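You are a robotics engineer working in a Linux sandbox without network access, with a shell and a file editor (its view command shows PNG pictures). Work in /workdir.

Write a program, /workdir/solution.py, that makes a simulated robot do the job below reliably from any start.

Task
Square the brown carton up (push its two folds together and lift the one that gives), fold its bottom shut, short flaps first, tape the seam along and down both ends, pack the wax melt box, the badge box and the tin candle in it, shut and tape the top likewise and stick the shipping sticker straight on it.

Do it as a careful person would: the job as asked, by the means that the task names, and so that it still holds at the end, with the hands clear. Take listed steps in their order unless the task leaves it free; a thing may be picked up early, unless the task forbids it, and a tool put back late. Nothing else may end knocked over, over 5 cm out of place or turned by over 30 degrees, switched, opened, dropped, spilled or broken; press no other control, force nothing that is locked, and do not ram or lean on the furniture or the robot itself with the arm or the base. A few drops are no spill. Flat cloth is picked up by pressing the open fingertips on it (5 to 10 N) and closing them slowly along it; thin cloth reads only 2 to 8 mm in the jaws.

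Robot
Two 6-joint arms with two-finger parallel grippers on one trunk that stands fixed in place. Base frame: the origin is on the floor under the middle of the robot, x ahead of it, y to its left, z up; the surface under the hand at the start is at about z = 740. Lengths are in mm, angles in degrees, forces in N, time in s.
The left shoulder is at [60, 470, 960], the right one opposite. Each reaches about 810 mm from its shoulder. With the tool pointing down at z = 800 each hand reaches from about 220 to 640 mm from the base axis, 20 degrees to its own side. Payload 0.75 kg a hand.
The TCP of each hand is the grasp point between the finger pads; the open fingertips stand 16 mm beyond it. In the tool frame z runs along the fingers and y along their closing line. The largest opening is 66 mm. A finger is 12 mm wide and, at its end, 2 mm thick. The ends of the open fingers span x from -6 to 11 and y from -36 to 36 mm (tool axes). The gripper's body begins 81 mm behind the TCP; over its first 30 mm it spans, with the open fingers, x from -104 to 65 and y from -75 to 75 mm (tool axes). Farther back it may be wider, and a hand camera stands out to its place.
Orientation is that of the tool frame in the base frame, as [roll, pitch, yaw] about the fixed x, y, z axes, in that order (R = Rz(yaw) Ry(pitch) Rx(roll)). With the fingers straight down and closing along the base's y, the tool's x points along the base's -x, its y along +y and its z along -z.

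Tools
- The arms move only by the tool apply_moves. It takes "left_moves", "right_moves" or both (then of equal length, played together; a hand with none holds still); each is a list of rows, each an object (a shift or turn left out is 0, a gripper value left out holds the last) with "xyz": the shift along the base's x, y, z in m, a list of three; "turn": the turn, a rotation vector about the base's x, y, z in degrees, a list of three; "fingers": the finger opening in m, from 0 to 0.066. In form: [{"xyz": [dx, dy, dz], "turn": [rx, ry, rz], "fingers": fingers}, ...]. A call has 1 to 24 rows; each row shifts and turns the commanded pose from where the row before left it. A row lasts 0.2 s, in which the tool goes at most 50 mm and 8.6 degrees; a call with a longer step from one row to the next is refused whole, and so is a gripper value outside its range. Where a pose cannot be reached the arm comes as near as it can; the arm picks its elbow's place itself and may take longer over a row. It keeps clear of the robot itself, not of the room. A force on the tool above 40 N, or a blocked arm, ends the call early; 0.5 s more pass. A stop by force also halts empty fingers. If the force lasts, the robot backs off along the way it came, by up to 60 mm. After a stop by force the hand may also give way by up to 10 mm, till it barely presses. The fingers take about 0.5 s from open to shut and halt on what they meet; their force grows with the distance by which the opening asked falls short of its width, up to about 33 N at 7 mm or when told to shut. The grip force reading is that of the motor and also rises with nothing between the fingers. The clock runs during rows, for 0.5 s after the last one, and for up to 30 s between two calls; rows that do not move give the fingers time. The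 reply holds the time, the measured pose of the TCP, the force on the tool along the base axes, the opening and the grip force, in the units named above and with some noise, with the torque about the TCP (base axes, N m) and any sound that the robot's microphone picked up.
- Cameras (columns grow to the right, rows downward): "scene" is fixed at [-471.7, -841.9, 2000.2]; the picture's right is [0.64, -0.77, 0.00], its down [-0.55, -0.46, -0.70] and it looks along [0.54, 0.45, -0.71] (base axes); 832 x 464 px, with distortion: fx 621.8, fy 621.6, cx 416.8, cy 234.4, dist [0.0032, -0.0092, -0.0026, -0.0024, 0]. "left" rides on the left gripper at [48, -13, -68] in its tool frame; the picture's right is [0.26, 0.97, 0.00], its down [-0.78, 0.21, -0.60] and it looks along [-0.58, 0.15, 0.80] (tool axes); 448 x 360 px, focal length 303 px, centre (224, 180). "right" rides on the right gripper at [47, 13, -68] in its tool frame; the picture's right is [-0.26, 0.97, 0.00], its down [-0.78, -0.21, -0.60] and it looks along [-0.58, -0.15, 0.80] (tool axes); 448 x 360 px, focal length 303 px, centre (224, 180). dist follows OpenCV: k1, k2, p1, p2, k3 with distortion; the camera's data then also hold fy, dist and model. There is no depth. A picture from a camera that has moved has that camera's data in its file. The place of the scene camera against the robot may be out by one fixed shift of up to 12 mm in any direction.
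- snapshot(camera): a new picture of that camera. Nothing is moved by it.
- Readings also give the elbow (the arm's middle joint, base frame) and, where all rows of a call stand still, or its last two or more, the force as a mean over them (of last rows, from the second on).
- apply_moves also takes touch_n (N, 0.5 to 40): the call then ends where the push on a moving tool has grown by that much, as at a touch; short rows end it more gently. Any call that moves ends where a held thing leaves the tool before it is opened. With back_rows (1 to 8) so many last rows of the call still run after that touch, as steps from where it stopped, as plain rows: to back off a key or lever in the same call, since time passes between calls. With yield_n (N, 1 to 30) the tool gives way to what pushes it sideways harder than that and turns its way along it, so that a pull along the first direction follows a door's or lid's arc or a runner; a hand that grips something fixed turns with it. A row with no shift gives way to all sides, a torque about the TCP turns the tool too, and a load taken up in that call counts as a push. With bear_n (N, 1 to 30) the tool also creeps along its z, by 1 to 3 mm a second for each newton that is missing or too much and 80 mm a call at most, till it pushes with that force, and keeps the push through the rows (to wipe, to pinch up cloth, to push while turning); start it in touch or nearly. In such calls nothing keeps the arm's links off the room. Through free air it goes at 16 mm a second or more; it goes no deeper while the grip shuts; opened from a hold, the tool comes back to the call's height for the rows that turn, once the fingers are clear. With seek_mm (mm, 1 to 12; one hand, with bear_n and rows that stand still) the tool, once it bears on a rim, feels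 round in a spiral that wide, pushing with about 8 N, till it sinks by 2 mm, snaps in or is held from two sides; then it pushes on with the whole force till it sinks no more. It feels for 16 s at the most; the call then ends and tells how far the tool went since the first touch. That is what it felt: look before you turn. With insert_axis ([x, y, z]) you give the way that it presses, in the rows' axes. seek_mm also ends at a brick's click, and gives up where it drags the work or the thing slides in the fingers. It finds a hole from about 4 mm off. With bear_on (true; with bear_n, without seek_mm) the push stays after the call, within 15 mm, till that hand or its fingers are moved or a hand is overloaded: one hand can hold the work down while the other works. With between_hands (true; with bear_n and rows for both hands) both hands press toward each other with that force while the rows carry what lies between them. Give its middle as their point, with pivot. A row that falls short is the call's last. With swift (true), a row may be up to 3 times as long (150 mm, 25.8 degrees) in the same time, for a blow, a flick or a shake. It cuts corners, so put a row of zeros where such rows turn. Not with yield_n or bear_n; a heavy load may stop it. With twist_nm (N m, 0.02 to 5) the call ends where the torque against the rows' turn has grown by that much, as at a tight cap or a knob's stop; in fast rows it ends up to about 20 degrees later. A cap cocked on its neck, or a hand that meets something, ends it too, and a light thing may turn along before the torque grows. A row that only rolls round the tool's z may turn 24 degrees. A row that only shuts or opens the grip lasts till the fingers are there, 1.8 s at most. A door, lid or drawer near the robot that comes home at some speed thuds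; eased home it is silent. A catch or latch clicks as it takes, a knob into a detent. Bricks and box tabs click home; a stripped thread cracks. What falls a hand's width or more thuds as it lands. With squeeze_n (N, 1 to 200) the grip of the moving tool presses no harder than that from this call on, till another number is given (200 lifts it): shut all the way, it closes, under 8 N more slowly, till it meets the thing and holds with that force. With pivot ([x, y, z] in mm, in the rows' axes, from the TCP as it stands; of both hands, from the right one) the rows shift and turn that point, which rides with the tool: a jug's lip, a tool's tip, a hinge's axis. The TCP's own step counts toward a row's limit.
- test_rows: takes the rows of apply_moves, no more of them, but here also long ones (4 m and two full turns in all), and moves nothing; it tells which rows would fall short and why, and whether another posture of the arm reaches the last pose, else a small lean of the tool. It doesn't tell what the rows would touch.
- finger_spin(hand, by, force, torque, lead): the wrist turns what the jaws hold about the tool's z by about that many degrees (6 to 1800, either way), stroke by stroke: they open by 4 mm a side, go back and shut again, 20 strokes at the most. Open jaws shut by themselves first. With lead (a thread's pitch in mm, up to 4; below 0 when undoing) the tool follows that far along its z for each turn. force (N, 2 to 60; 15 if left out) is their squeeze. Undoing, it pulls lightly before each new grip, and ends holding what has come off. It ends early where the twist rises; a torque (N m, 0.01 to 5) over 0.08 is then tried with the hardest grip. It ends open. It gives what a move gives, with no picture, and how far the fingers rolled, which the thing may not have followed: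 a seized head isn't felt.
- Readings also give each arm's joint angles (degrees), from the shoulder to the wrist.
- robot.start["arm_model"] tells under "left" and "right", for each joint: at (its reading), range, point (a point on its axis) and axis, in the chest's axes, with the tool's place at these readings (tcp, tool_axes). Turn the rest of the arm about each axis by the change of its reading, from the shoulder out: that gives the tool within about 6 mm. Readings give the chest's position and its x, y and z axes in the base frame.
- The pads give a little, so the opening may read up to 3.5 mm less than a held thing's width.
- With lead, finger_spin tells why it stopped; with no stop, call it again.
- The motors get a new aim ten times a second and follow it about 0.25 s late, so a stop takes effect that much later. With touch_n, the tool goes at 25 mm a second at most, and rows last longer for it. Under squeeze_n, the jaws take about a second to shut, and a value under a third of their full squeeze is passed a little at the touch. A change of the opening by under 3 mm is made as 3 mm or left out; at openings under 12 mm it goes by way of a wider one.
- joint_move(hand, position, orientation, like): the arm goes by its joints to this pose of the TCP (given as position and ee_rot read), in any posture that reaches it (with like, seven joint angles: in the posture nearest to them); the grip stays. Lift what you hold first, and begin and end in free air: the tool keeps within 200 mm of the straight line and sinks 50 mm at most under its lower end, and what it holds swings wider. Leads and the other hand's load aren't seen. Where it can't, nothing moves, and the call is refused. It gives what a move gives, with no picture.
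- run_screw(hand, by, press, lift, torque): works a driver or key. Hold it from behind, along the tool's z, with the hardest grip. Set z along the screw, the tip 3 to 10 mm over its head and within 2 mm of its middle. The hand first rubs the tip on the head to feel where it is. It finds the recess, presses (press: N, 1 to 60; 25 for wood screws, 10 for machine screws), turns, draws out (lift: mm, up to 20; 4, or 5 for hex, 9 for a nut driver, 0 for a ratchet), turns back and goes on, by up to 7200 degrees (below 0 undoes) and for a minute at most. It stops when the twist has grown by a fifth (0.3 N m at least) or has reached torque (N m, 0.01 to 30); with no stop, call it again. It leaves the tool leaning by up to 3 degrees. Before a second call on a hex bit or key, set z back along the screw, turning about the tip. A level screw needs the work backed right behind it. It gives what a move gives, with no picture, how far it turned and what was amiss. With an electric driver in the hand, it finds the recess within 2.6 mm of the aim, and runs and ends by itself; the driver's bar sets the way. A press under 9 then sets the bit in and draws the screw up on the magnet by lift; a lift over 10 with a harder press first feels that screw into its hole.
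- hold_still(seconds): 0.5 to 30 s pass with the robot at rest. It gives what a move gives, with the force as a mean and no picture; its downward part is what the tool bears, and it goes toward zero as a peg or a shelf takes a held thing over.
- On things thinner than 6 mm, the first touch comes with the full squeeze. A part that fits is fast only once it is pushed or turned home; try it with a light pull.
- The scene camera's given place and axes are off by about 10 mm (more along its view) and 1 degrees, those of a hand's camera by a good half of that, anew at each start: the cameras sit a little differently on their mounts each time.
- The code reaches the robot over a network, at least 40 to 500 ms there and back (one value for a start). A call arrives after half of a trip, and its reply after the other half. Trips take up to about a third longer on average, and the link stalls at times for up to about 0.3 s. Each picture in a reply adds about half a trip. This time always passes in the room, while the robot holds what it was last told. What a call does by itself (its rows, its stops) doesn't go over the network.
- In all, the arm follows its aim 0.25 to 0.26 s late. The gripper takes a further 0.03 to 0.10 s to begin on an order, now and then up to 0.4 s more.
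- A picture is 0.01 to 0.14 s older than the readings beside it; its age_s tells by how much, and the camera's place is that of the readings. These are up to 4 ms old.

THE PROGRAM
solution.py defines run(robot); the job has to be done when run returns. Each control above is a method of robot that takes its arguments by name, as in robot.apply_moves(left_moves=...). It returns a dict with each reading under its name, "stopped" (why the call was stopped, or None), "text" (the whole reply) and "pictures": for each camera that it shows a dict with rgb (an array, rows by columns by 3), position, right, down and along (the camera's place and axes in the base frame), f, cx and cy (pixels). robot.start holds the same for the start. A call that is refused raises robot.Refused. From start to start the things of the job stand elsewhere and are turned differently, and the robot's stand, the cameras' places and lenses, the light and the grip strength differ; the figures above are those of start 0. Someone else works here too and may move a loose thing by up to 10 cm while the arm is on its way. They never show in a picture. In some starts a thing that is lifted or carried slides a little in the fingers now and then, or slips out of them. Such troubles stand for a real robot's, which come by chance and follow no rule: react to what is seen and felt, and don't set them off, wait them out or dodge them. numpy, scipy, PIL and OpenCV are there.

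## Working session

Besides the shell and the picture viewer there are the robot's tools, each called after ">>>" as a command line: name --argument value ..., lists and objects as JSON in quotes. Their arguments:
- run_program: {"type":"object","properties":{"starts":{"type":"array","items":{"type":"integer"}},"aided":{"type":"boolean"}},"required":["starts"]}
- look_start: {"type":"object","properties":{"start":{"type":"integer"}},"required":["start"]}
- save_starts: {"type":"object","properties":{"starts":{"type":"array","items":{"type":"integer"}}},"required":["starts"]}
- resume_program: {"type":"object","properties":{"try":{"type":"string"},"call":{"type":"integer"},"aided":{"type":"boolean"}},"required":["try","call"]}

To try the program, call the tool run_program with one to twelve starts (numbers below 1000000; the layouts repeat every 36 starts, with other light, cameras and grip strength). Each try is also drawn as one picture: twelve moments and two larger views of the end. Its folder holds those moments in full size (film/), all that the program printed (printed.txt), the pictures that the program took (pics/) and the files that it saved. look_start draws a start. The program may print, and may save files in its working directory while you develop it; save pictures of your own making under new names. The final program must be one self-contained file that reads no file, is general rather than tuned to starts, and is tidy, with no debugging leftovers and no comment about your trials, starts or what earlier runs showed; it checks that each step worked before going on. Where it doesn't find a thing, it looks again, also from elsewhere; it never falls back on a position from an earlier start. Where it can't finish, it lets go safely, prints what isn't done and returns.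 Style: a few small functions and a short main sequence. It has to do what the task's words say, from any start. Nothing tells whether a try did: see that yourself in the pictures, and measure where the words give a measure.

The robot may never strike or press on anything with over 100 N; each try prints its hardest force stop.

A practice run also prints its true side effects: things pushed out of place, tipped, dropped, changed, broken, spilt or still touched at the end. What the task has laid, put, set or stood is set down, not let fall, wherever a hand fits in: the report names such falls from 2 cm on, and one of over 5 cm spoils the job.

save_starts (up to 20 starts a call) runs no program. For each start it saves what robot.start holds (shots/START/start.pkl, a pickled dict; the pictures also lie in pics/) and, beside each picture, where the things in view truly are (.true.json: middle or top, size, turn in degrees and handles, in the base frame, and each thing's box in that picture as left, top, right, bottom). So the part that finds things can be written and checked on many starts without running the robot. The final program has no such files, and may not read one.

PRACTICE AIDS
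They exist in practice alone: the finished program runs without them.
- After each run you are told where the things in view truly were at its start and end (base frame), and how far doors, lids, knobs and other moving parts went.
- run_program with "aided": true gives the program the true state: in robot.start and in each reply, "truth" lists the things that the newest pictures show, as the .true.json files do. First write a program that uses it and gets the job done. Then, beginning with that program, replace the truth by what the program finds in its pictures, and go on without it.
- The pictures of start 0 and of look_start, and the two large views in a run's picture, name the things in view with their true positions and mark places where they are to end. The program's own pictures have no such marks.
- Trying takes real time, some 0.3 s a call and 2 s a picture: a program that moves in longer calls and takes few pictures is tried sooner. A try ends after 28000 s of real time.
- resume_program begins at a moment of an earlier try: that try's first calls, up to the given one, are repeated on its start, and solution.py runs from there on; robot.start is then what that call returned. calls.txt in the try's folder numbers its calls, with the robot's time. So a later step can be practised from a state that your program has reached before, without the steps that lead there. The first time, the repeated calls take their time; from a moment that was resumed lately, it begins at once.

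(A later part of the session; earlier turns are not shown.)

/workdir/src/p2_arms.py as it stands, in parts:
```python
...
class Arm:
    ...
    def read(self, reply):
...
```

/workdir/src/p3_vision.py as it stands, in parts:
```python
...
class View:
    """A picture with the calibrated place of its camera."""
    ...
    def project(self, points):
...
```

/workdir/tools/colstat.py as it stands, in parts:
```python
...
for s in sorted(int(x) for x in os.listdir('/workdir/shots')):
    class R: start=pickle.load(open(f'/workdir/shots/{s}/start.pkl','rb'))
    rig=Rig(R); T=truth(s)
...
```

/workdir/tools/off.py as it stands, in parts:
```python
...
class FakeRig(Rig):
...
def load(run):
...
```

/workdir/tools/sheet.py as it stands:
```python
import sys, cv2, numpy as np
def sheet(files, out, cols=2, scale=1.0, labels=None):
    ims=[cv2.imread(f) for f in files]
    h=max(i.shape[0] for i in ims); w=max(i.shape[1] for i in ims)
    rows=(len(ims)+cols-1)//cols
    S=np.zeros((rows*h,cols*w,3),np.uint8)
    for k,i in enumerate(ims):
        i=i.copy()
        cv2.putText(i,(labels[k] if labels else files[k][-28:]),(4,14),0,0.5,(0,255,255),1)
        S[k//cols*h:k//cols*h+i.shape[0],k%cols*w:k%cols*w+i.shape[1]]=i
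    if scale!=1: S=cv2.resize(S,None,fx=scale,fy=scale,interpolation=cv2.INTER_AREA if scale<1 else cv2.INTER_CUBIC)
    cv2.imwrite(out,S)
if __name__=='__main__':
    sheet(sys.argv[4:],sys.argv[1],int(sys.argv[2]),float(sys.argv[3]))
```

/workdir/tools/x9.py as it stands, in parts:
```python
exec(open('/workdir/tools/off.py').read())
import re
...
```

```bash
cd /workdir; cat tools/show.py; ls runs/089_start13 | grep -v '^v[0-9]' ; grep -n -E "taped|shows" runs/089_start13/log.txt runs/089_start15/log.txt runs/089_start17/log.txt| cut -c1-150 | head -30; python3 - <<'E'
import pickle
S=pickle.load(open('/workdir/runs/089_start13/shots.pkl','rb'))['shots']
print([(s['n'],s['cam'][0],s['by'][:12]) for s in S if s['n']>470 and 'is_taped' in s['by']])
print(S[-1]['truth'].keys())
E
```

```text
import sys,glob,os
sys.path.insert(0,'/workdir/tools')
from sheet import sheet
import cv2,numpy as np
# usage: show.py [run|-] cols width n n n ...   (n: picture numbers; 'all', 'scene', 'left', 'right')
run=sorted(glob.glob('/workdir/runs/*'))[-1] if sys.argv[1]=='-' else sorted(glob.glob(f'/workdir/runs/{sys.argv[1]}*'))[0]
cols=int(sys.argv[2]); W=int(sys.argv[3]); fs=sorted(glob.glob(run+'/v*_*.png')); sel=[]
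for a in sys.argv[4:]:
    if a=='all': sel+=[f for f in fs if '/000_' not in f]
    elif a=='film': sel+=sorted(glob.glob(run+'/film/*.png'))
    elif a in('scene','left','right'): sel+=[f for f in fs if a in os.path.basename(f) and '/000_' not in f]
    elif '-' in a:
        lo,hi=a.rstrip('slr').split('-'); c=a[-1] if a[-1] in 'slr' else ''
        sel+=[f for f in fs if int(lo)<=int(os.path.basename(f).split('_')[0][1:])<=int(hi) and os.path.basename(f).split('_')[1].startswith(c)]
    else: sel+=[f for f in fs if int(os.path.basename(f).split('_')[0][1:])==int(a)]
ims=[]
for f in sel:
    i=cv2.imread(f); h=int(W*(0.56 if all('scene' in g or 'film' in g for g in sel) else 0.8)); k=min(W/i.shape[1],h/i.shape[0])
    i=cv2.resize(i,None,fx=k,fy=k,interpolation=cv2.INTER_AREA if k<1 else cv2.INTER_CUBIC)
    o=np.zeros((h,W,3),np.uint8); o[:min(h,i.shape[0]),:min(W,i.shape[1])]=i[:h,:W]
    cv2.putText(o,os.path.basename(f)[:-4],(3,14),0,0.5,(0,255,255),1); ims.append(o)
while len(ims)%cols: ims.append(ims[0]*0)
cv2.imwrite('/workdir/view/a.png',np.vstack([np.hstack(ims[i:i+cols]) for i in range(0,len(ims),cols)]))
calls.txt
film
film.png
log.txt
pics
printed.txt
shots.pkl
solution.py
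states.pkl
runs/089_start13/log.txt:404:  ## taped False
runs/089_start13/log.txt:499:  ## shows 11111111111111 77777777777777
runs/089_start13/log.txt:501:  ## shows 111 776
runs/089_start13/log.txt:502:  ## taped True
runs/089_start13/log.txt:504:  ## shows 11111111111111 77777777777777
runs/089_start13/log.txt:525:  ## shows 00000000000000 00000000000000
runs/089_start13/log.txt:731:  ## taped False
runs/089_start13/log.txt:826:  ## shows 11111111111111 77777777777777
runs/089_start13/log.txt:828:  ## shows 111 554
runs/089_start13/log.txt:829:  ## taped True
runs/089_start15/log.txt:279:  ## taped False
runs/089_start15/log.txt:374:  ## shows 11111111111111 55666666665555
runs/089_start15/log.txt:376:  ## shows 111 999
runs/089_start15/log.txt:377:  ## taped True
runs/089_start15/log.txt:379:  ## shows 11111111111111 55666666665555
runs/089_start15/log.txt:400:  ## shows 00000000000000 00000000000000
runs/089_start15/log.txt:752:  ## taped False
runs/089_start15/log.txt:812:  ## taped False
runs/089_start15/log.txt:821:  ## taped False
runs/089_start15/log.txt:830:  ## taped False
runs/089_start15/log.txt:839:  ## taped False
runs/089_start15/log.txt:848:  ## taped False
runs/089_start17/log.txt:300:  ## taped False
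runs/089_start17/log.txt:397:  ## shows 11111111111111 77777777777778
runs/089_start17/log.txt:399:  ## shows 111 776
runs/089_start17/log.txt:400:  ## taped True
runs/089_start17/log.txt:402:  ## shows 11111111111111 77777777777778
runs/089_start17/log.txt:423:  ## shows 00000000000000 00000000000000
runs/089_start17/log.txt:742:  ## taped False
runs/089_start17/log.txt:802:  ## taped False
[(489, 'l', 'is_taped<is_'), (783, 'l', 'is_taped<is_')]
dict_keys(['brown carton', 'shipping sticker', 'front top flap', 'right top flap', 'left top flap', 'back top flap', 'red tape gun', 'right wall', 'left wall', 'back wall', 'label feeder'])
```

```bash
cd /workdir; python3 - <<'E'
import pickle,cv2,numpy as np
for r in (13,15,17):
    S=pickle.load(open(f'/workdir/runs/089_start{r}/shots.pkl','rb'))['shots']
    print(r,[(s['n'],s['cam'][0],s['by'][:10]) for s in S if s['n']>(780 if r!=17 else 740) and s['cam']!='scene'][:14])
E
python3 tools/show.py 089_start13 3 600 489 783 780-782 833-837l
```

```text
13 [(783, 'l', 'is_taped<i'), (785, 'r', 'look_at<fi'), (789, 'r', 'grasp_gun<'), (799, 'r', 'look_at<fi'), (802, 'l', 'look_at<fi'), (814, 'r', 'approach<l'), (834, 'l', 'see_carton'), (836, 'r', 'see_carton')]
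15 [(781, 'r', 'see_carton'), (788, 'l', 'see_carton'), (790, 'r', 'see_carton'), (797, 'l', 'see_carton'), (799, 'r', 'see_carton'), (806, 'r', 'look_at<fi'), (810, 'r', 'grasp_gun<'), (820, 'r', 'look_at<fi'), (823, 'l', 'see_carton'), (825, 'r', 'see_carton'), (828, 'l', 'look_at<fi'), (846, 'l', 'see_carton'), (848, 'r', 'see_carton'), (851, 'l', 'look_at<fi')]
17 [(744, 'l', 'see_carton'), (746, 'r', 'see_carton'), (753, 'l', 'see_carton'), (755, 'r', 'see_carton'), (762, 'l', 'see_carton'), (764, 'r', 'see_carton'), (771, 'l', 'see_carton'), (773, 'r', 'see_carton'), (780, 'l', 'see_carton'), (782, 'r', 'see_carton'), (789, 'r', 'look_at<fi'), (793, 'r', 'grasp_gun<'), (803, 'r', 'look_at<fi'), (806, 'l', 'see_carton')]
```

View /workdir/view/a.png

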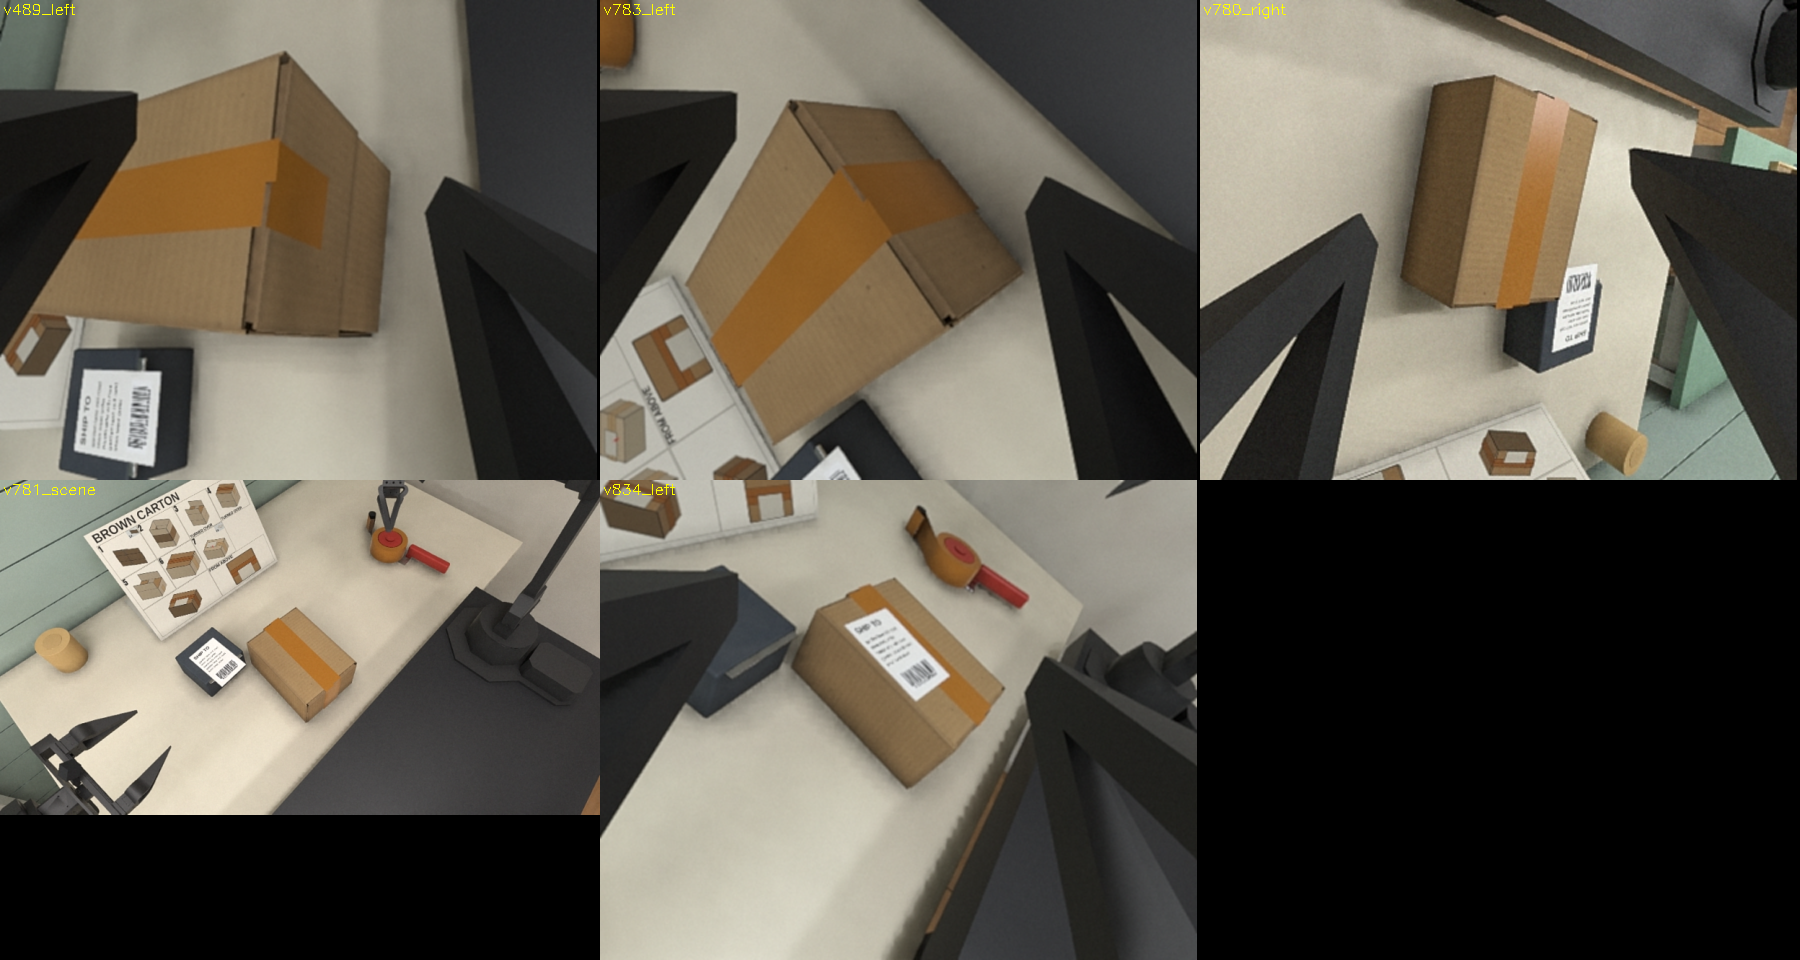

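View /workdir/runs/089_start13/film.png

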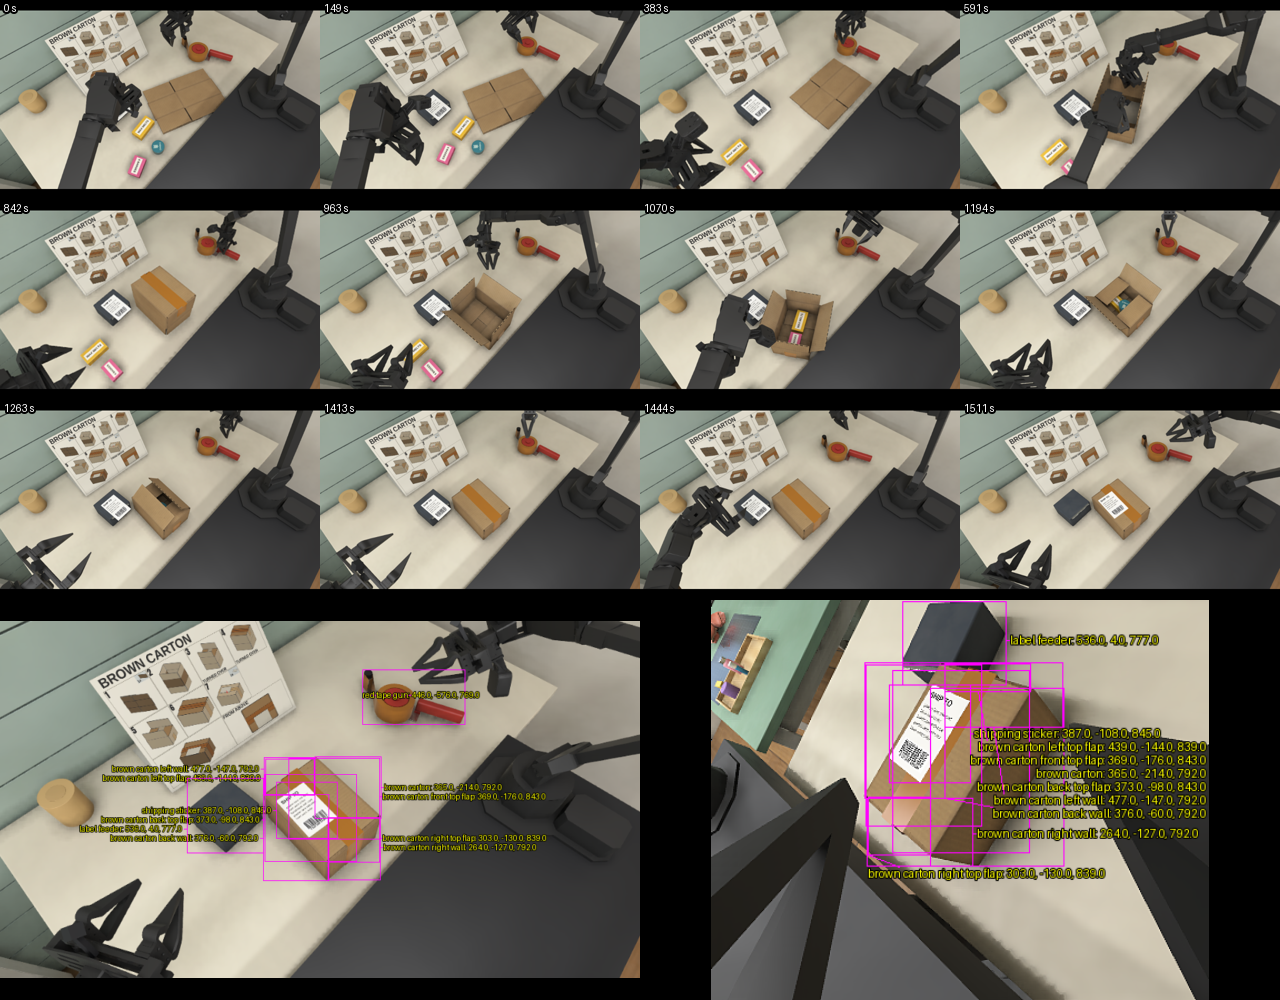

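```bash
cd /workdir; W=150 tools/st 089_start34 clear_the_bench . | sed -n '/^## \[103\]/,/^## \[116\]/p'; python3 tools/show.py 089_start34 2 832 103 116 102 115
```

```text
## [103] carry badge box 365.2 1.3 -179.7 9.1 | true ([367.0, 4.0, 754.0], -180.0, 0)
[104] carry l 366.2 0.7 795.4 e 0.9 -0.7 1.4 F 1 -1 1 P 0 0 0  op 63.6 q 58 51 57 -1 70 54
[105] carry l 366.4 1.3 754.0 e 1.1 -0.0 -0.0 F 1 0 1 P 0 0 0  op 63.6 q 58 54 59 -1 65 54
[106] take_hold l 365.8 1.9 751.9 e 0.6 0.6 -2.1 F -1 2 2 P 0 0 0  op 48.8 q 58 54 59 -1 65 53
[108] carry l 267.6 219.2 855.5 e 2.6 -0.8 1.5 F 2 -2 -2 P 0 0 0  op 48.8 q 51 4 124 -1 50 -88
[109] strive l 265.4 221.6 764.6 e 0.4 1.6 -1.4 F -1 0 2 P 0 0 0  op 48.8 q 51 17 128 -1 33 -88
[110] strive l 265.4 221.6 752.0 e 0.4 1.6 -0.5 F 0 1 10 P 0 0 0  op 48.8 q 51 20 128 -1 31 -88
! heard: thud
[111] carry l 264.9 222.5 750.0 e -0.1 2.5 -2.5 F 1 -1 1 P 0 0 0  op 59.8 q 51 20 128 -1 30 -88
[112] carry l 264.4 223.0 852.8 e -0.6 3.0 -1.2 F 1 0 -2 P 0 0 0  op 59.8 q 51 4 124 -1 50 -88
[113] leave l 339.7 223.4 1027.1 e -0.3 3.4 -2.9 F -2 3 -2 P 0 0 0  op 65.8 q 42 2 91 -1 86 -97
[114] jump l 317 221 1010 q 56 12 86 -20 100 -87
## [116] look_at badge box NOT FOUND 0.0 3.4 | true ([271.0, 373.0, 14.0], 75.0, 0)
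```

```bash
cd /workdir; cat tools/x13.py; for s in 36 38; do echo "#### $s"; grep -E "##|====|!" runs/089_start$s/log.txt | sed 's/^ *//' | cut -c1-150 | sed -n '7,60p'; done
```

```text
_run=run
def run(robot):
    global GUN_TURNING
    if min(norm(np.r_[robot.start['left_position'],robot.start['right_position']]-p) for p in np.array([[334.0, 114.1, 1004.8, 269.9, -102.0, 1062.0], [367.1, 198.9, 1017.5, 336.1, -106.8, 995.3]]))>3: return _run(robot)
    job=begin(robot); rig=job.rig; arm=rig.right; find_everything(job); T0=GUN_TURNING
    rng=np.random.default_rng(int(abs(robot.start['left_position'][0])*10))
    for k,what in enumerate('dddddd'):
        if CALLS[0]>480: break
        log('==== round',k,what,CALLS[0])
        try: job.repeat(slide_gun,GUN_PARKING,tries=6)
        except Trouble as e: log('==== FAILED',e); return
        try:
            if what=='t':
                P=GUN_PARKING.carry(Pose(vec(-40,-34,0),rotation(180*UP))); job.repeat(slide_gun,P)
                GUN_TURNING=P
                try: turn_gun_over(job)
                finally: GUN_TURNING=T0
            else:
                grasp_gun(job,GUN_GRASP,[p.carry(GUN_GRASP) for p in raising(job.gun.pose)[:2]])
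                c=Carton(372,-110,-3,stance='inverted'); fresh=slipped(0,SWIVEL); bear_gun(arm,fresh)
                way=raising(job.gun.pose)+[upright_gun(c.at(10,-200,35),heading(-18),65)]
                way[-1]=way[-2].towards(way[-1],rng.uniform(0,.8))
                rig.go(arm,*[p.carry(fresh) for p in way[1:]],step=20,turn=5); rig.grip(arm,30); rig.back_off(arm)
        except Trouble as e: rig.back_off(arm)
    log('==== last')
    try: job.repeat(slide_gun,GUN_PARKING,tries=6)
    except Trouble as e: log('==== FAILED',e); return
    log('==== end')
#### 36
==== round 0 d 40
## [43] look_at tape gun 507.9 -487.5 -7.1 8.7 | true ([506.0, -491.0, 769.0], -8.0, 0)
## [47] grasp_gun tape gun 507.0 -488.9 -7.0 9.2 | true ([506.0, -491.0, 769.0], -8.0, 0)
## [57] look_at tape gun 420.8 -645.9 5.9 7.9 | true ([417.0, -647.0, 769.0], 6.0, 0)
## [61] grasp_gun tape gun 418.9 -647.5 6.3 8.9 | true ([417.0, -647.0, 769.0], 6.0, 0)
==== round 1 d 69
## [72] look_at tape gun 344.9 -604.9 143.3 1.0 6.2 | true ([344.0, -607.0, 768.0], 142.0, 174)
## [75] look_at tape gun 346.4 -608.5 142.8 1.6 5.8 | true ([343.0, -609.0, 767.0], 141.0, 175)
## [79] grasp_gun tape gun 342.3 -612.2 141.9 8.8 | true ([342.0, -612.0, 768.0], 141.0, 174)
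## [89] look_at tape gun 383.3 -650.7 -175.6 6.7 | true ([380.0, -651.0, 767.0], -176.0, 176)
## [93] grasp_gun tape gun 382.3 -652.3 -175.4 8.6 | true ([380.0, -651.0, 767.0], -176.0, 176)
## [104] look_at tape gun 413.8 -648.8 6.1 8.0 | true ([409.0, -650.0, 769.0], 6.0, 0)
## [108] grasp_gun tape gun 411.3 -650.6 6.5 8.9 | true ([409.0, -650.0, 769.0], 6.0, 0)
! heard: thud
==== round 2 d 116
## [119] look_at tape gun NOT FOUND 1.1 3.4 | true ([385.0, -463.0, 790.0], -43.0, 90)
## [128] find tape gun NOT FOUND 1.2 2.8 | true ([385.0, -463.0, 790.0], -43.0, 90)
## TROUBLE the tape gun is nowhere to be seen
! stopped in row 8 (right hand): the force on the tool changed by as much as was asked; the commanded pose now lies on the row's line, as far along as
## TROUBLE a move was stopped: stopped in row 8 (right hand): the force on the tool changed by as much as was asked; the commanded pose now lies on th
## [157] look_at tape gun NOT FOUND 1.5 4.0 | true ([385.0, -463.0, 790.0], -43.0, 90)
## [166] find tape gun NOT FOUND 1.2 2.7 | true ([385.0, -463.0, 790.0], -43.0, 90)
## TROUBLE the tape gun is nowhere to be seen
! right hand out of reach, approached as far as the arm can: row 6 (row 6: the arm would meet the robot's body; short by 6.0 mm and 0.0 degrees)
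## TROUBLE a move was stopped: out of reach
## [194] look_at tape gun NOT FOUND 2.6 4.0 | true ([385.0, -463.0, 790.0], -43.0, 90)
## [203] find tape gun NOT FOUND 1.2 2.8 | true ([385.0, -463.0, 790.0], -43.0, 90)
## TROUBLE the tape gun is nowhere to be seen
! right hand out of reach, approached as far as the arm can: row 6 (row 6: the arm would meet the robot's body; short by 10.0 mm and 0.0 degrees)
## TROUBLE a move was stopped: out of reach
## [231] look_at tape gun NOT FOUND 2.7 3.9 | true ([385.0, -463.0, 790.0], -43.0, 90)
## [240] find tape gun NOT FOUND 1.1 2.7 | true ([385.0, -463.0, 790.0], -43.0, 90)
## TROUBLE the tape gun is nowhere to be seen
! stopped in row 8 (right hand): the force on the tool passed its limit at 52 N (the readings are from after the stop); the commanded pose is now the 
## TROUBLE a move was stopped: stopped in row 8 (right hand): the force on the tool passed its limit at 52 N (the readings are from after the stop); t
## [269] look_at tape gun NOT FOUND 2.0 4.0 | true ([385.0, -463.0, 790.0], -43.0, 90)
## [278] find tape gun NOT FOUND 1.2 2.9 | true ([385.0, -463.0, 790.0], -43.0, 90)
## TROUBLE the tape gun is nowhere to be seen
! right hand out of reach, approached as far as the arm can: row 6 (row 6: the arm would meet the robot's body; short by 6.0 mm and 0.0 degrees)
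## TROUBLE a move was stopped: out of reach
## [306] look_at tape gun NOT FOUND 2.0 4.3 | true ([385.0, -463.0, 790.0], -43.0, 90)
## [315] find tape gun NOT FOUND 1.2 3.0 | true ([385.0, -463.0, 790.0], -43.0, 90)
## TROUBLE the tape gun is nowhere to be seen
! stopped in row 8 (right hand): the force on the tool changed by as much as was asked; the commanded pose now lies on the row's line, as far along as
## TROUBLE a move was stopped: stopped in row 8 (right hand): the force on the tool changed by as much as was asked; the commanded pose now lies on th
## [344] look_at tape gun NOT FOUND 3.4 4.0 | true ([385.0, -463.0, 790.0], -43.0, 90)
## [353] find tape gun NOT FOUND 1.2 2.9 | true ([385.0, -463.0, 790.0], -43.0, 90)
## TROUBLE the tape gun is nowhere to be seen
! stopped in row 8 (right hand): the force on the tool passed its limit at 47 N (the readings are from after the stop); the commanded pose is now the 
## TROUBLE a move was stopped: stopped in row 8 (right hand): the force on the tool passed its limit at 47 N (the readings are from after the stop); t
## TROUBLE a move was stopped: stopped in row 8 (right hand): the force on the tool passed its limit at 47 N (the readings are from after the stop); t
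==== FAILED a move was stopped: stopped in row 8 (right hand): the force on the tool passed its limit at 47 N (the readings are from after the stop); 
#### 38
==== round 0 d 40
## [43] look_at tape gun 487.7 -500.1 19.5 8.2 | true ([484.0, -495.0, 769.0], 18.0, 0)
## [47] grasp_gun tape gun 488.9 -503.0 18.5 8.7 | true ([484.0, -495.0, 769.0], 18.0, 0)
## [57] look_at tape gun 421.6 -645.7 4.7 7.7 | true ([412.0, -639.0, 769.0], 5.0, 0)
## [61] grasp_gun tape gun 419.5 -649.4 5.0 8.8 | true ([412.0, -639.0, 769.0], 5.0, 0)
! heard: thud
==== round 1 d 70
## [73] look_at tape gun 536.5 -573.2 -176.8 1.4 5.6 | true ([528.0, -569.0, 767.0], -178.0, 176)
## [76] look_at tape gun 537.4 -576.9 -178.2 1.4 5.8 | true ([528.0, -570.0, 767.0], -178.0, 176)
## [80] grasp_gun tape gun 524.0 -579.1 -178.0 9.8 | true ([529.0, -575.0, 767.0], -179.0, 175)
## [90] look_at tape gun 397.0 -653.4 -175.8 1.0 5.9 | true ([387.0, -646.0, 767.0], -176.0, 175)
## [94] grasp_gun tape gun 395.6 -657.7 -176.0 8.4 | true ([388.0, -648.0, 767.0], -177.0, 176)
## [105] look_at tape gun 412.6 -649.1 4.3 7.9 | true ([402.0, -641.0, 769.0], 4.0, 0)
## [109] grasp_gun tape gun 409.7 -651.5 4.0 8.9 | true ([402.0, -641.0, 769.0], 4.0, 0)
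==== round 2 d 117
## [120] look_at tape gun NOT FOUND 1.1 3.4 | true ([381.0, -505.0, 789.0], 135.0, 90)
## [129] find tape gun NOT FOUND 1.0 2.5 | true ([381.0, -505.0, 789.0], 135.0, 90)
## TROUBLE the tape gun is nowhere to be seen
## [155] look_at tape gun 387.6 -492.5 118.0 0.4 5.6 | true ([347.0, -499.0, 769.0], 117.0, 0)
## [158] look_at tape gun 357.1 -506.8 117.4 2.8 8.2 | true ([347.0, -499.0, 769.0], 117.0, 0)
## [162] grasp_gun tape gun 439.3 -660.6 -61.7 1.0 8.4 | true ([347.0, -499.0, 769.0], 117.0, 0)
## TROUBLE the tape gun has been moved
## [173] look_at tape gun NOT FOUND 0.3 4.7 | true ([347.0, -499.0, 769.0], 117.0, 0)
## [182] find tape gun 359.2 -509.2 118.2 5.6 6.6 | true ([347.0, -499.0, 769.0], 117.0, 0)
## [185] look_at tape gun 357.3 -506.2 117.5 8.2 | true ([347.0, -499.0, 769.0], 117.0, 0)
## [189] grasp_gun tape gun 439.3 -660.8 -61.8 1.1 8.3 | true ([347.0, -499.0, 769.0], 117.0, 0)
## TROUBLE the tape gun has been moved
## [200] look_at tape gun NOT FOUND 0.5 4.7 | true ([347.0, -499.0, 769.0], 117.0, 0)
## [209] find tape gun 359.7 -509.4 118.2 5.4 6.5 | true ([347.0, -499.0, 769.0], 117.0, 0)
## [212] look_at tape gun 357.0 -506.6 117.7 8.2 | true ([347.0, -499.0, 769.0], 117.0, 0)
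## [216] grasp_gun tape gun 440.1 -660.2 -61.7 1.0 8.8 | true ([347.0, -499.0, 769.0], 117.0, 0)
## TROUBLE the tape gun has been moved
## [227] look_at tape gun NOT FOUND 0.5 4.9 | true ([347.0, -499.0, 769.0], 117.0, 0)
## [236] find tape gun 359.2 -509.5 118.1 5.7 6.5 | true ([347.0, -499.0, 769.0], 117.0, 0)
## [239] look_at tape gun 357.8 -505.8 117.7 8.4 | true ([347.0, -499.0, 769.0], 117.0, 0)
## [243] grasp_gun tape gun 439.3 -660.2 -61.8 1.0 8.9 | true ([347.0, -499.0, 769.0], 117.0, 0)
## TROUBLE the tape gun has been moved
## [254] look_at tape gun NOT FOUND 0.3 4.8 | true ([347.0, -499.0, 769.0], 117.0, 0)
## [263] find tape gun 359.5 -509.4 118.1 5.6 6.5 | true ([347.0, -499.0, 769.0], 117.0, 0)
## [266] look_at tape gun 357.5 -506.2 117.5 8.2 | true ([347.0, -499.0, 769.0], 117.0, 0)
## [270] grasp_gun tape gun 439.1 -660.4 -61.8 1.0 8.6 | true ([347.0, -499.0, 769.0], 117.0, 0)
## TROUBLE the tape gun has been moved
## [281] look_at tape gun NOT FOUND 0.6 4.7 | true ([347.0, -499.0, 769.0], 117.0, 0)
## [290] find tape gun 360.1 -509.4 118.2 5.5 6.5 | true ([347.0, -499.0, 769.0], 117.0, 0)
## [293] look_at tape gun 357.5 -506.2 117.7 8.2 | true ([347.0, -499.0, 769.0], 117.0, 0)
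## [297] grasp_gun tape gun 438.8 -660.6 -61.8 1.0 8.6 | true ([347.0, -499.0, 769.0], 117.0, 0)
## TROUBLE the tape gun has been moved
## TROUBLE the tape gun has been moved
==== FAILED the tape gun has been moved
```

View /workdir/view/a.png

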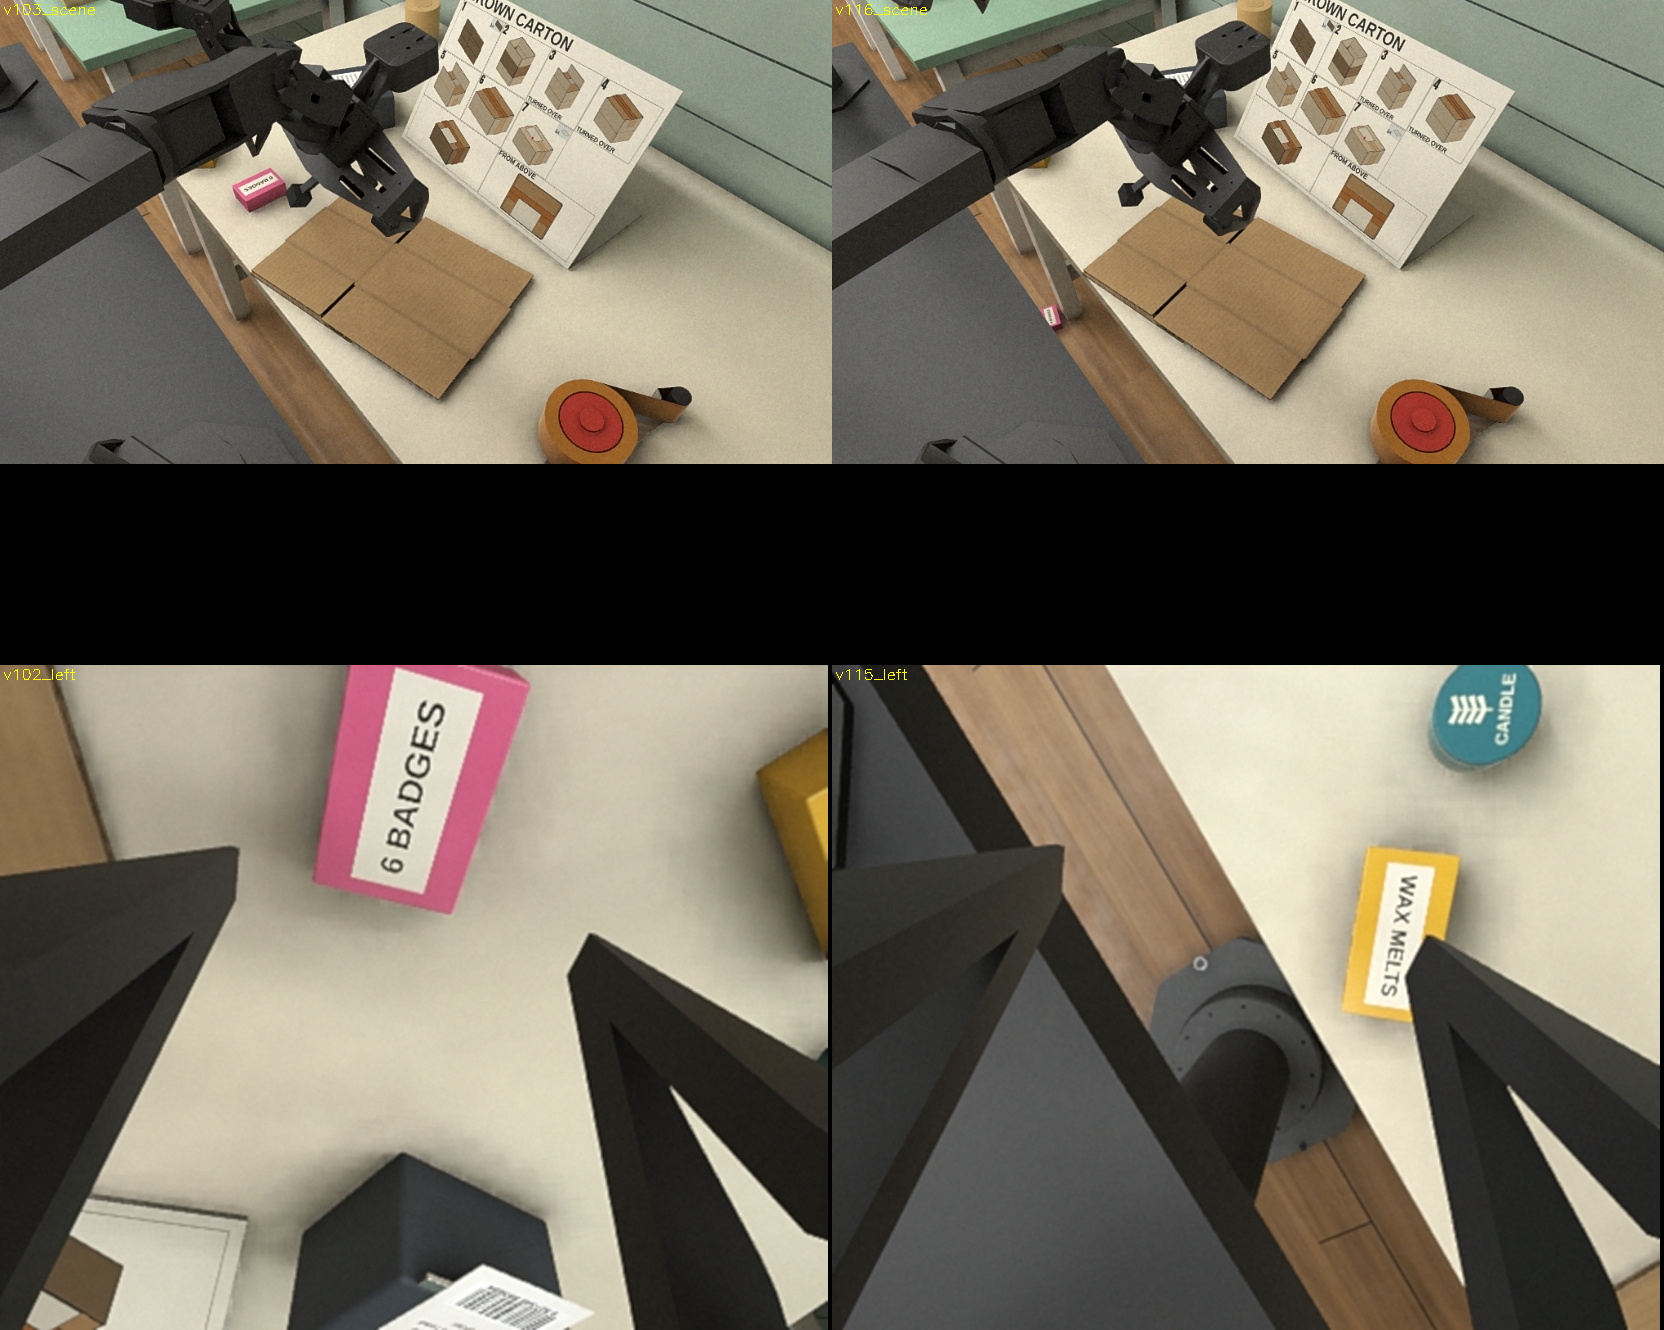

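```bash
cd /workdir; cat tools/off.py; ls shots | tr '\n' ' '; cat tools/mock.py | head -120
```

```text
# offline: rebuild the views of a run
import sys,glob,pickle,time,os
exec(''.join(open(f).read() for f in sorted(glob.glob('/workdir/src/p*.py'))))
np.set_printoptions(precision=1,suppress=True,linewidth=200)
class FakeRig(Rig):
    def __init__(s): 
        s.left=Arm('left',1,ZERO); s.right=Arm('right',-1,ZERO); s.arms=(s.left,s.right)
def load(run):
    d=sorted(glob.glob(f'/workdir/runs/{run}*'))[0]; D=pickle.load(open(d+'/shots.pkl','rb')); rig=FakeRig(); rig.scene_error=D['scene']
    for a,(o,t,m,g) in zip(rig.arms,D['cal']): a.offsets,a.shift,a.mount,a.given_mount=o,t,Pose(*m),Pose(*g)
    V=[]; T={}
    for s in D['shots']:
        arm={'left':rig.left,'right':rig.right}.get(s['cam'])
        if arm: arm.q=s['q']; arm.opening=s['opening']
        v=View(rig,arm,dict(s['pic'],rgb=cv2.imread(f"{d}/v{s['n']:03d}_{s['cam']}.png")[...,::-1].copy())); v.truth=s['truth']; v.n=s['n']; v.by=s['by']; v.poses=s['poses']; V.append(v)
        for k,t in v.truth.items(): T.setdefault(k,t)
    cams={None:'scene',rig.left:'left',rig.right:'right'}
    rig.table_tones={a:(D["tones"][n] if D.get("tones") else ZERO) for a,n in cams.items()}
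    return rig,V,T
def draw(v,parts,col=(0,255,0),im=None):
    im=v.rgb[...,::-1].copy() if im is None else im
    m,_=outline(v,parts)
    for p in mark_pixels(v,parts,m): cv2.circle(im,tuple(np.int32(np.round(p))),0,col,-1)
    return im
def sheet(ims,cols,W=448,out='/workdir/view/a.png'):
    o=[]
    for i in ims:
        h=int(W*.8); k=min(W/i.shape[1],h/i.shape[0]); i=cv2.resize(i,None,fx=k,fy=k,interpolation=cv2.INTER_AREA if k<1 else cv2.INTER_CUBIC); c=np.zeros((h,W,3),np.uint8); c[:min(h,i.shape[0]),:min(W,i.shape[1])]=i[:h,:W]; o.append(c)
    while len(o)%cols: o.append(o[0]*0)
    cv2.imwrite(out,np.vstack([np.hstack(o[i:i+cols]) for i in range(0,len(o),cols)]))
PAL=dict(table=(200,200,200),white=(255,255,255),wall=(120,160,120),card=(60,110,170),tape=(0,120,255),red=(0,0,220),yellow=(0,230,230),pink=(200,100,255),teal=(170,170,0),dark=(0,0,0))
def seg(v): L=paint(v); return np.uint8(sum(L[k][...,None]*np.array(c) for k,c in PAL.items()))
0 1 10 108 11 12 13 14 144 15 16 17 18 180 19 2 20 21 216 22 23 24 25 252 26 27 28 288 29 3 30 31 32 324 33 34 35 36 37 38 39 4 5 6 7 72 8 9 import sys,glob,time,traceback,collections,os,json
sys.path.insert(0,'/workdir/tools')
from layouts import truth
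exec(''.join(open(f).read() for f in sorted(glob.glob('/workdir/src/p*.py'))))
np.set_printoptions(precision=0,suppress=True,linewidth=200)
W={}
def caller():
    f=sys._getframe(2); names=[]
    while f:
        if f.f_code.co_name=='repeat': return names[-1]
        names.append(f.f_code.co_name); f=f.f_back
    return names[0]
def note(k,v,extra=''):
    if v<W.get(k,(1e9,))[0]: W[k]=(round(float(v)),extra)
class Rig(Rig):
    def __init__(s,r):
        s.left=Arm('left',1,vec(340,220,1030)); s.right=Arm('right',-1,vec(360,-400,1030)); s.arms=(s.left,s.right); s.heard=''
        for a in s.arms:
            a.mount=Pose(vec(48,-13*a.side,-84),frame(vec(-.58,.15*a.side,.8),vec(.26*a.side,.97,0))); s.jump(a,vec(45,15,85,0,80,45)); a.opening=66; a.force=a.torque=ZERO
    def jump(s,a,q): a.q=q; a.pose=a.goal=a.forward(q)
    def move(s,paths,step=40,turn=7,**k):
        c=caller()
        for a,path in paths.items():
            for p in path:
                n=a.goal.steps_to(p,30,12)
                for i in range(1,n+1):
                    x=a.goal.towards(p,i/n); a.q=a.nearest(a.postures(x),a.q); e=a.follow([x],a.q)[0]; note((c,a.name[0],'ease'),e,(x.p,a.q))
                    H=cloud(placed(x,HAND_PARTS))
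                    if x.p[2]<950:
                        note((c,a.name[0],'feeder'),s.feeder.query(H,distance_upper_bound=40)[0].min())
                        note((c,a.name[0],'platform'),np.maximum(H[:,0]-178,H[:,2]-845).min(),x.p)
                a.pose=a.goal=p.opened(None)
                if p.fingers: a.opening=p.fingers
        s.heard+='rip '+'snap'*int(abs(s.right.pose.R[2,0])>.78)
    def take_hold(s,a,w,**k): a.opening=w
    def touch_table(s,arms): return {a:742 for a in arms}
    def wait(s,t): pass
    def view(s,a=None): return None
    def back_off(s,*arms):
        if len(arms)>1: raise
        super().back_off(*arms)
Thing.locate=lambda s,*a,**k:True
fit_carton=lambda v,g:(g[0],1)
if os.path.exists('/workdir/tools/mock_extra.py'): exec(open('/workdir/tools/mock_extra.py').read())
_cp=Job.clear_place
def cp(s,places,sweep):
    p=_cp(s,places,sweep); g=gap(s.rig.feeder,sweep(p)); note((caller(),'carton','feeder'),g,np.array(p))
    if places.index(p): W[(caller(),'place',str(np.round(p)))]=(0,'')
    return p
Job.clear_place=cp
_carry=carry
def carry(job,arm,good,path):
    W[('carry',good.name[:3],arm.name[0],str(path[1].p[:2]),str(path[-1].p[:2]),round(np.degrees(np.arccos(min(1,-path[1].R[2,2])))))]=(-1 if '-c' in sys.argv else 99,''); _carry(job,arm,good,path)
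EXTRA=json.load(open('/workdir/tools/truths.json')) if os.path.exists('/workdir/tools/truths.json') else {}
def setup(s):
    T=truth(s); T.update(EXTRA.get(str(s),{})); job=Job(None)
    for t,n in zip((*job.goods,job.gun),('wax melt box','badge box','tin candle','red tape gun')):
        d=T.get(n) or dict(centre=(450,-620) if 'gun' in n else (240,420),yaw=0); t.pose=t.lying(*d['centre'][:2],d['yaw'])
    k=T['shipping sticker']; job.feeder.pose=job.feeder.lying(*(vec(*k['centre'])+26*heading(k['yaw']+90))[:2],k['yaw']+90); job.gun_place=job.gun.pose
    c=T.get('brown carton') or dict(centre=(420,-250,0),yaw=-90); job.carton=Carton(*(vec(*c['centre'])+75*heading(c['yaw']))[:2],c['yaw'],2)
    job.rig.feeder=cKDTree(cloud(placed(job.feeder.pose,job.feeder.solids)))
    return job
if __name__=='__main__':
  S=[int(a) for a in sys.argv[1:] if a.isdigit()] or range(36)
  for s in S:
    W.clear(); job=setup(s); t=time.time()
    try:
        for step in STEPS[1:]: step(job)
    except Exception as e: print(s,'FAIL',step.__name__,traceback.format_exc()[-500:] if not isinstance(e,Trouble) else e)
    lim={'ease':4,'feeder':10,'platform':3}
    print(s,'%.0fs'%(time.time()-t),*[f"\n    {' '.join(map(str,k))} {v[0]} {v[1]}".replace('array','') for k,v in W.items() if v[0]<lim.get(k[2],1) or '-v' in sys.argv and v[0]<40])
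```

```bash
cd /workdir; cat tools/layouts.py | head -30; ls shots/34 shots/34/pics; cat > tools/edges.py <<'E'
import sys,pickle
exec(open('/workdir/tools/off.py').read())
G=np.stack(np.meshgrid(np.arange(950.,100,-4),np.arange(700.,-1100,-4),[740.],indexing='ij'),-1)[:,:,0]
def rect(s):
    st=pickle.load(open(f'/workdir/shots/{s}/start.pkl','rb')); rig=FakeRig(); rig.scene_error=np.zeros(6); v=View(rig,None,st['pictures']['scene'])
    p=v.project(G).astype('f4'); return cv2.remap(v.rgb[...,::-1].copy(),p[...,0],p[...,1],cv2.INTER_LINEAR)
if __name__=='__main__':
    ims=[]
    for s in map(int,sys.argv[1:]):
        im=rect(s)
        for x in (200,300): im[(950-x)//4,::4]=(0,0,255)
        for y in (400,0,-800): im[::4,(700-y)//4]=(0,0,255)
        cv2.putText(im,str(s),(3,16),0,.6,(0,255,255),2); ims.append(im)
    while len(ims)%4: ims.append(ims[0]*0)
    cv2.imwrite('/workdir/view/a.png',np.vstack([np.hstack(ims[i:i+4]) for i in range(0,len(ims),4)]))
E
python3 tools/edges.py $(seq 0 35)
```

```text
import json,glob,numpy as np,cv2
def truth(s):
    T={}
    for f in glob.glob(f'/workdir/shots/{s}/pics/*.true.json'):
        d=json.load(open(f))
        for t in (d if isinstance(d,list) else d.get('things',d)): T[t['name']]=t
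    return T
if __name__=='__main__':
  ims=[]; k=.2
  for s in range(36):
    T=truth(s); im=np.full((135,270,3),255,np.uint8); px=lambda P:np.int32([( (470-p[1])*k,(800-p[0])*k) for p in P])
    cv2.line(im,*map(tuple,px([(170,470),(170,-870)])),(0,0,0)); cv2.circle(im,tuple(px([(400,0)])[0]),2,(0,0,255),-1)
    for n,col in (('brown carton',(60,120,180)),('wax melt box',(0,200,220)),('badge box',(180,80,255)),('tin candle',(160,160,0)),('label feeder',(120,0,0)),('red tape gun',(0,0,220))):
        t=T.get(n)
        if not t: continue
        a=np.radians(t['yaw']); u=np.array([np.cos(a),np.sin(a)]); v=np.array([-u[1],u[0]]); c=np.array(t['centre'][:2]); L,W=t['size'][:2]
        if n=='brown carton': c=c+75*u; L,W=360,252
        cv2.polylines(im,[px([c+u*L/2*i+v*W/2*j for i,j in((1,1),(1,-1),(-1,-1),(-1,1))])],True,col,1,cv2.LINE_AA)
    cv2.putText(im,str(s),(2,12),0,.45,(0,0,0)); cv2.rectangle(im,(0,0),(269,134),(200,200,200)); ims.append(im)
  cv2.imwrite('/workdir/view/a.png',np.vstack([np.hstack(ims[i:i+6]) for i in range(0,36,6)]))
shots/34:
pics
start.pkl

shots/34/pics:
000_left.json
000_left.png
000_left.true.json
000_right.json
000_right.png
000_right.true.json
000_scene.json
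000_scene.png
000_scene.true.json
```

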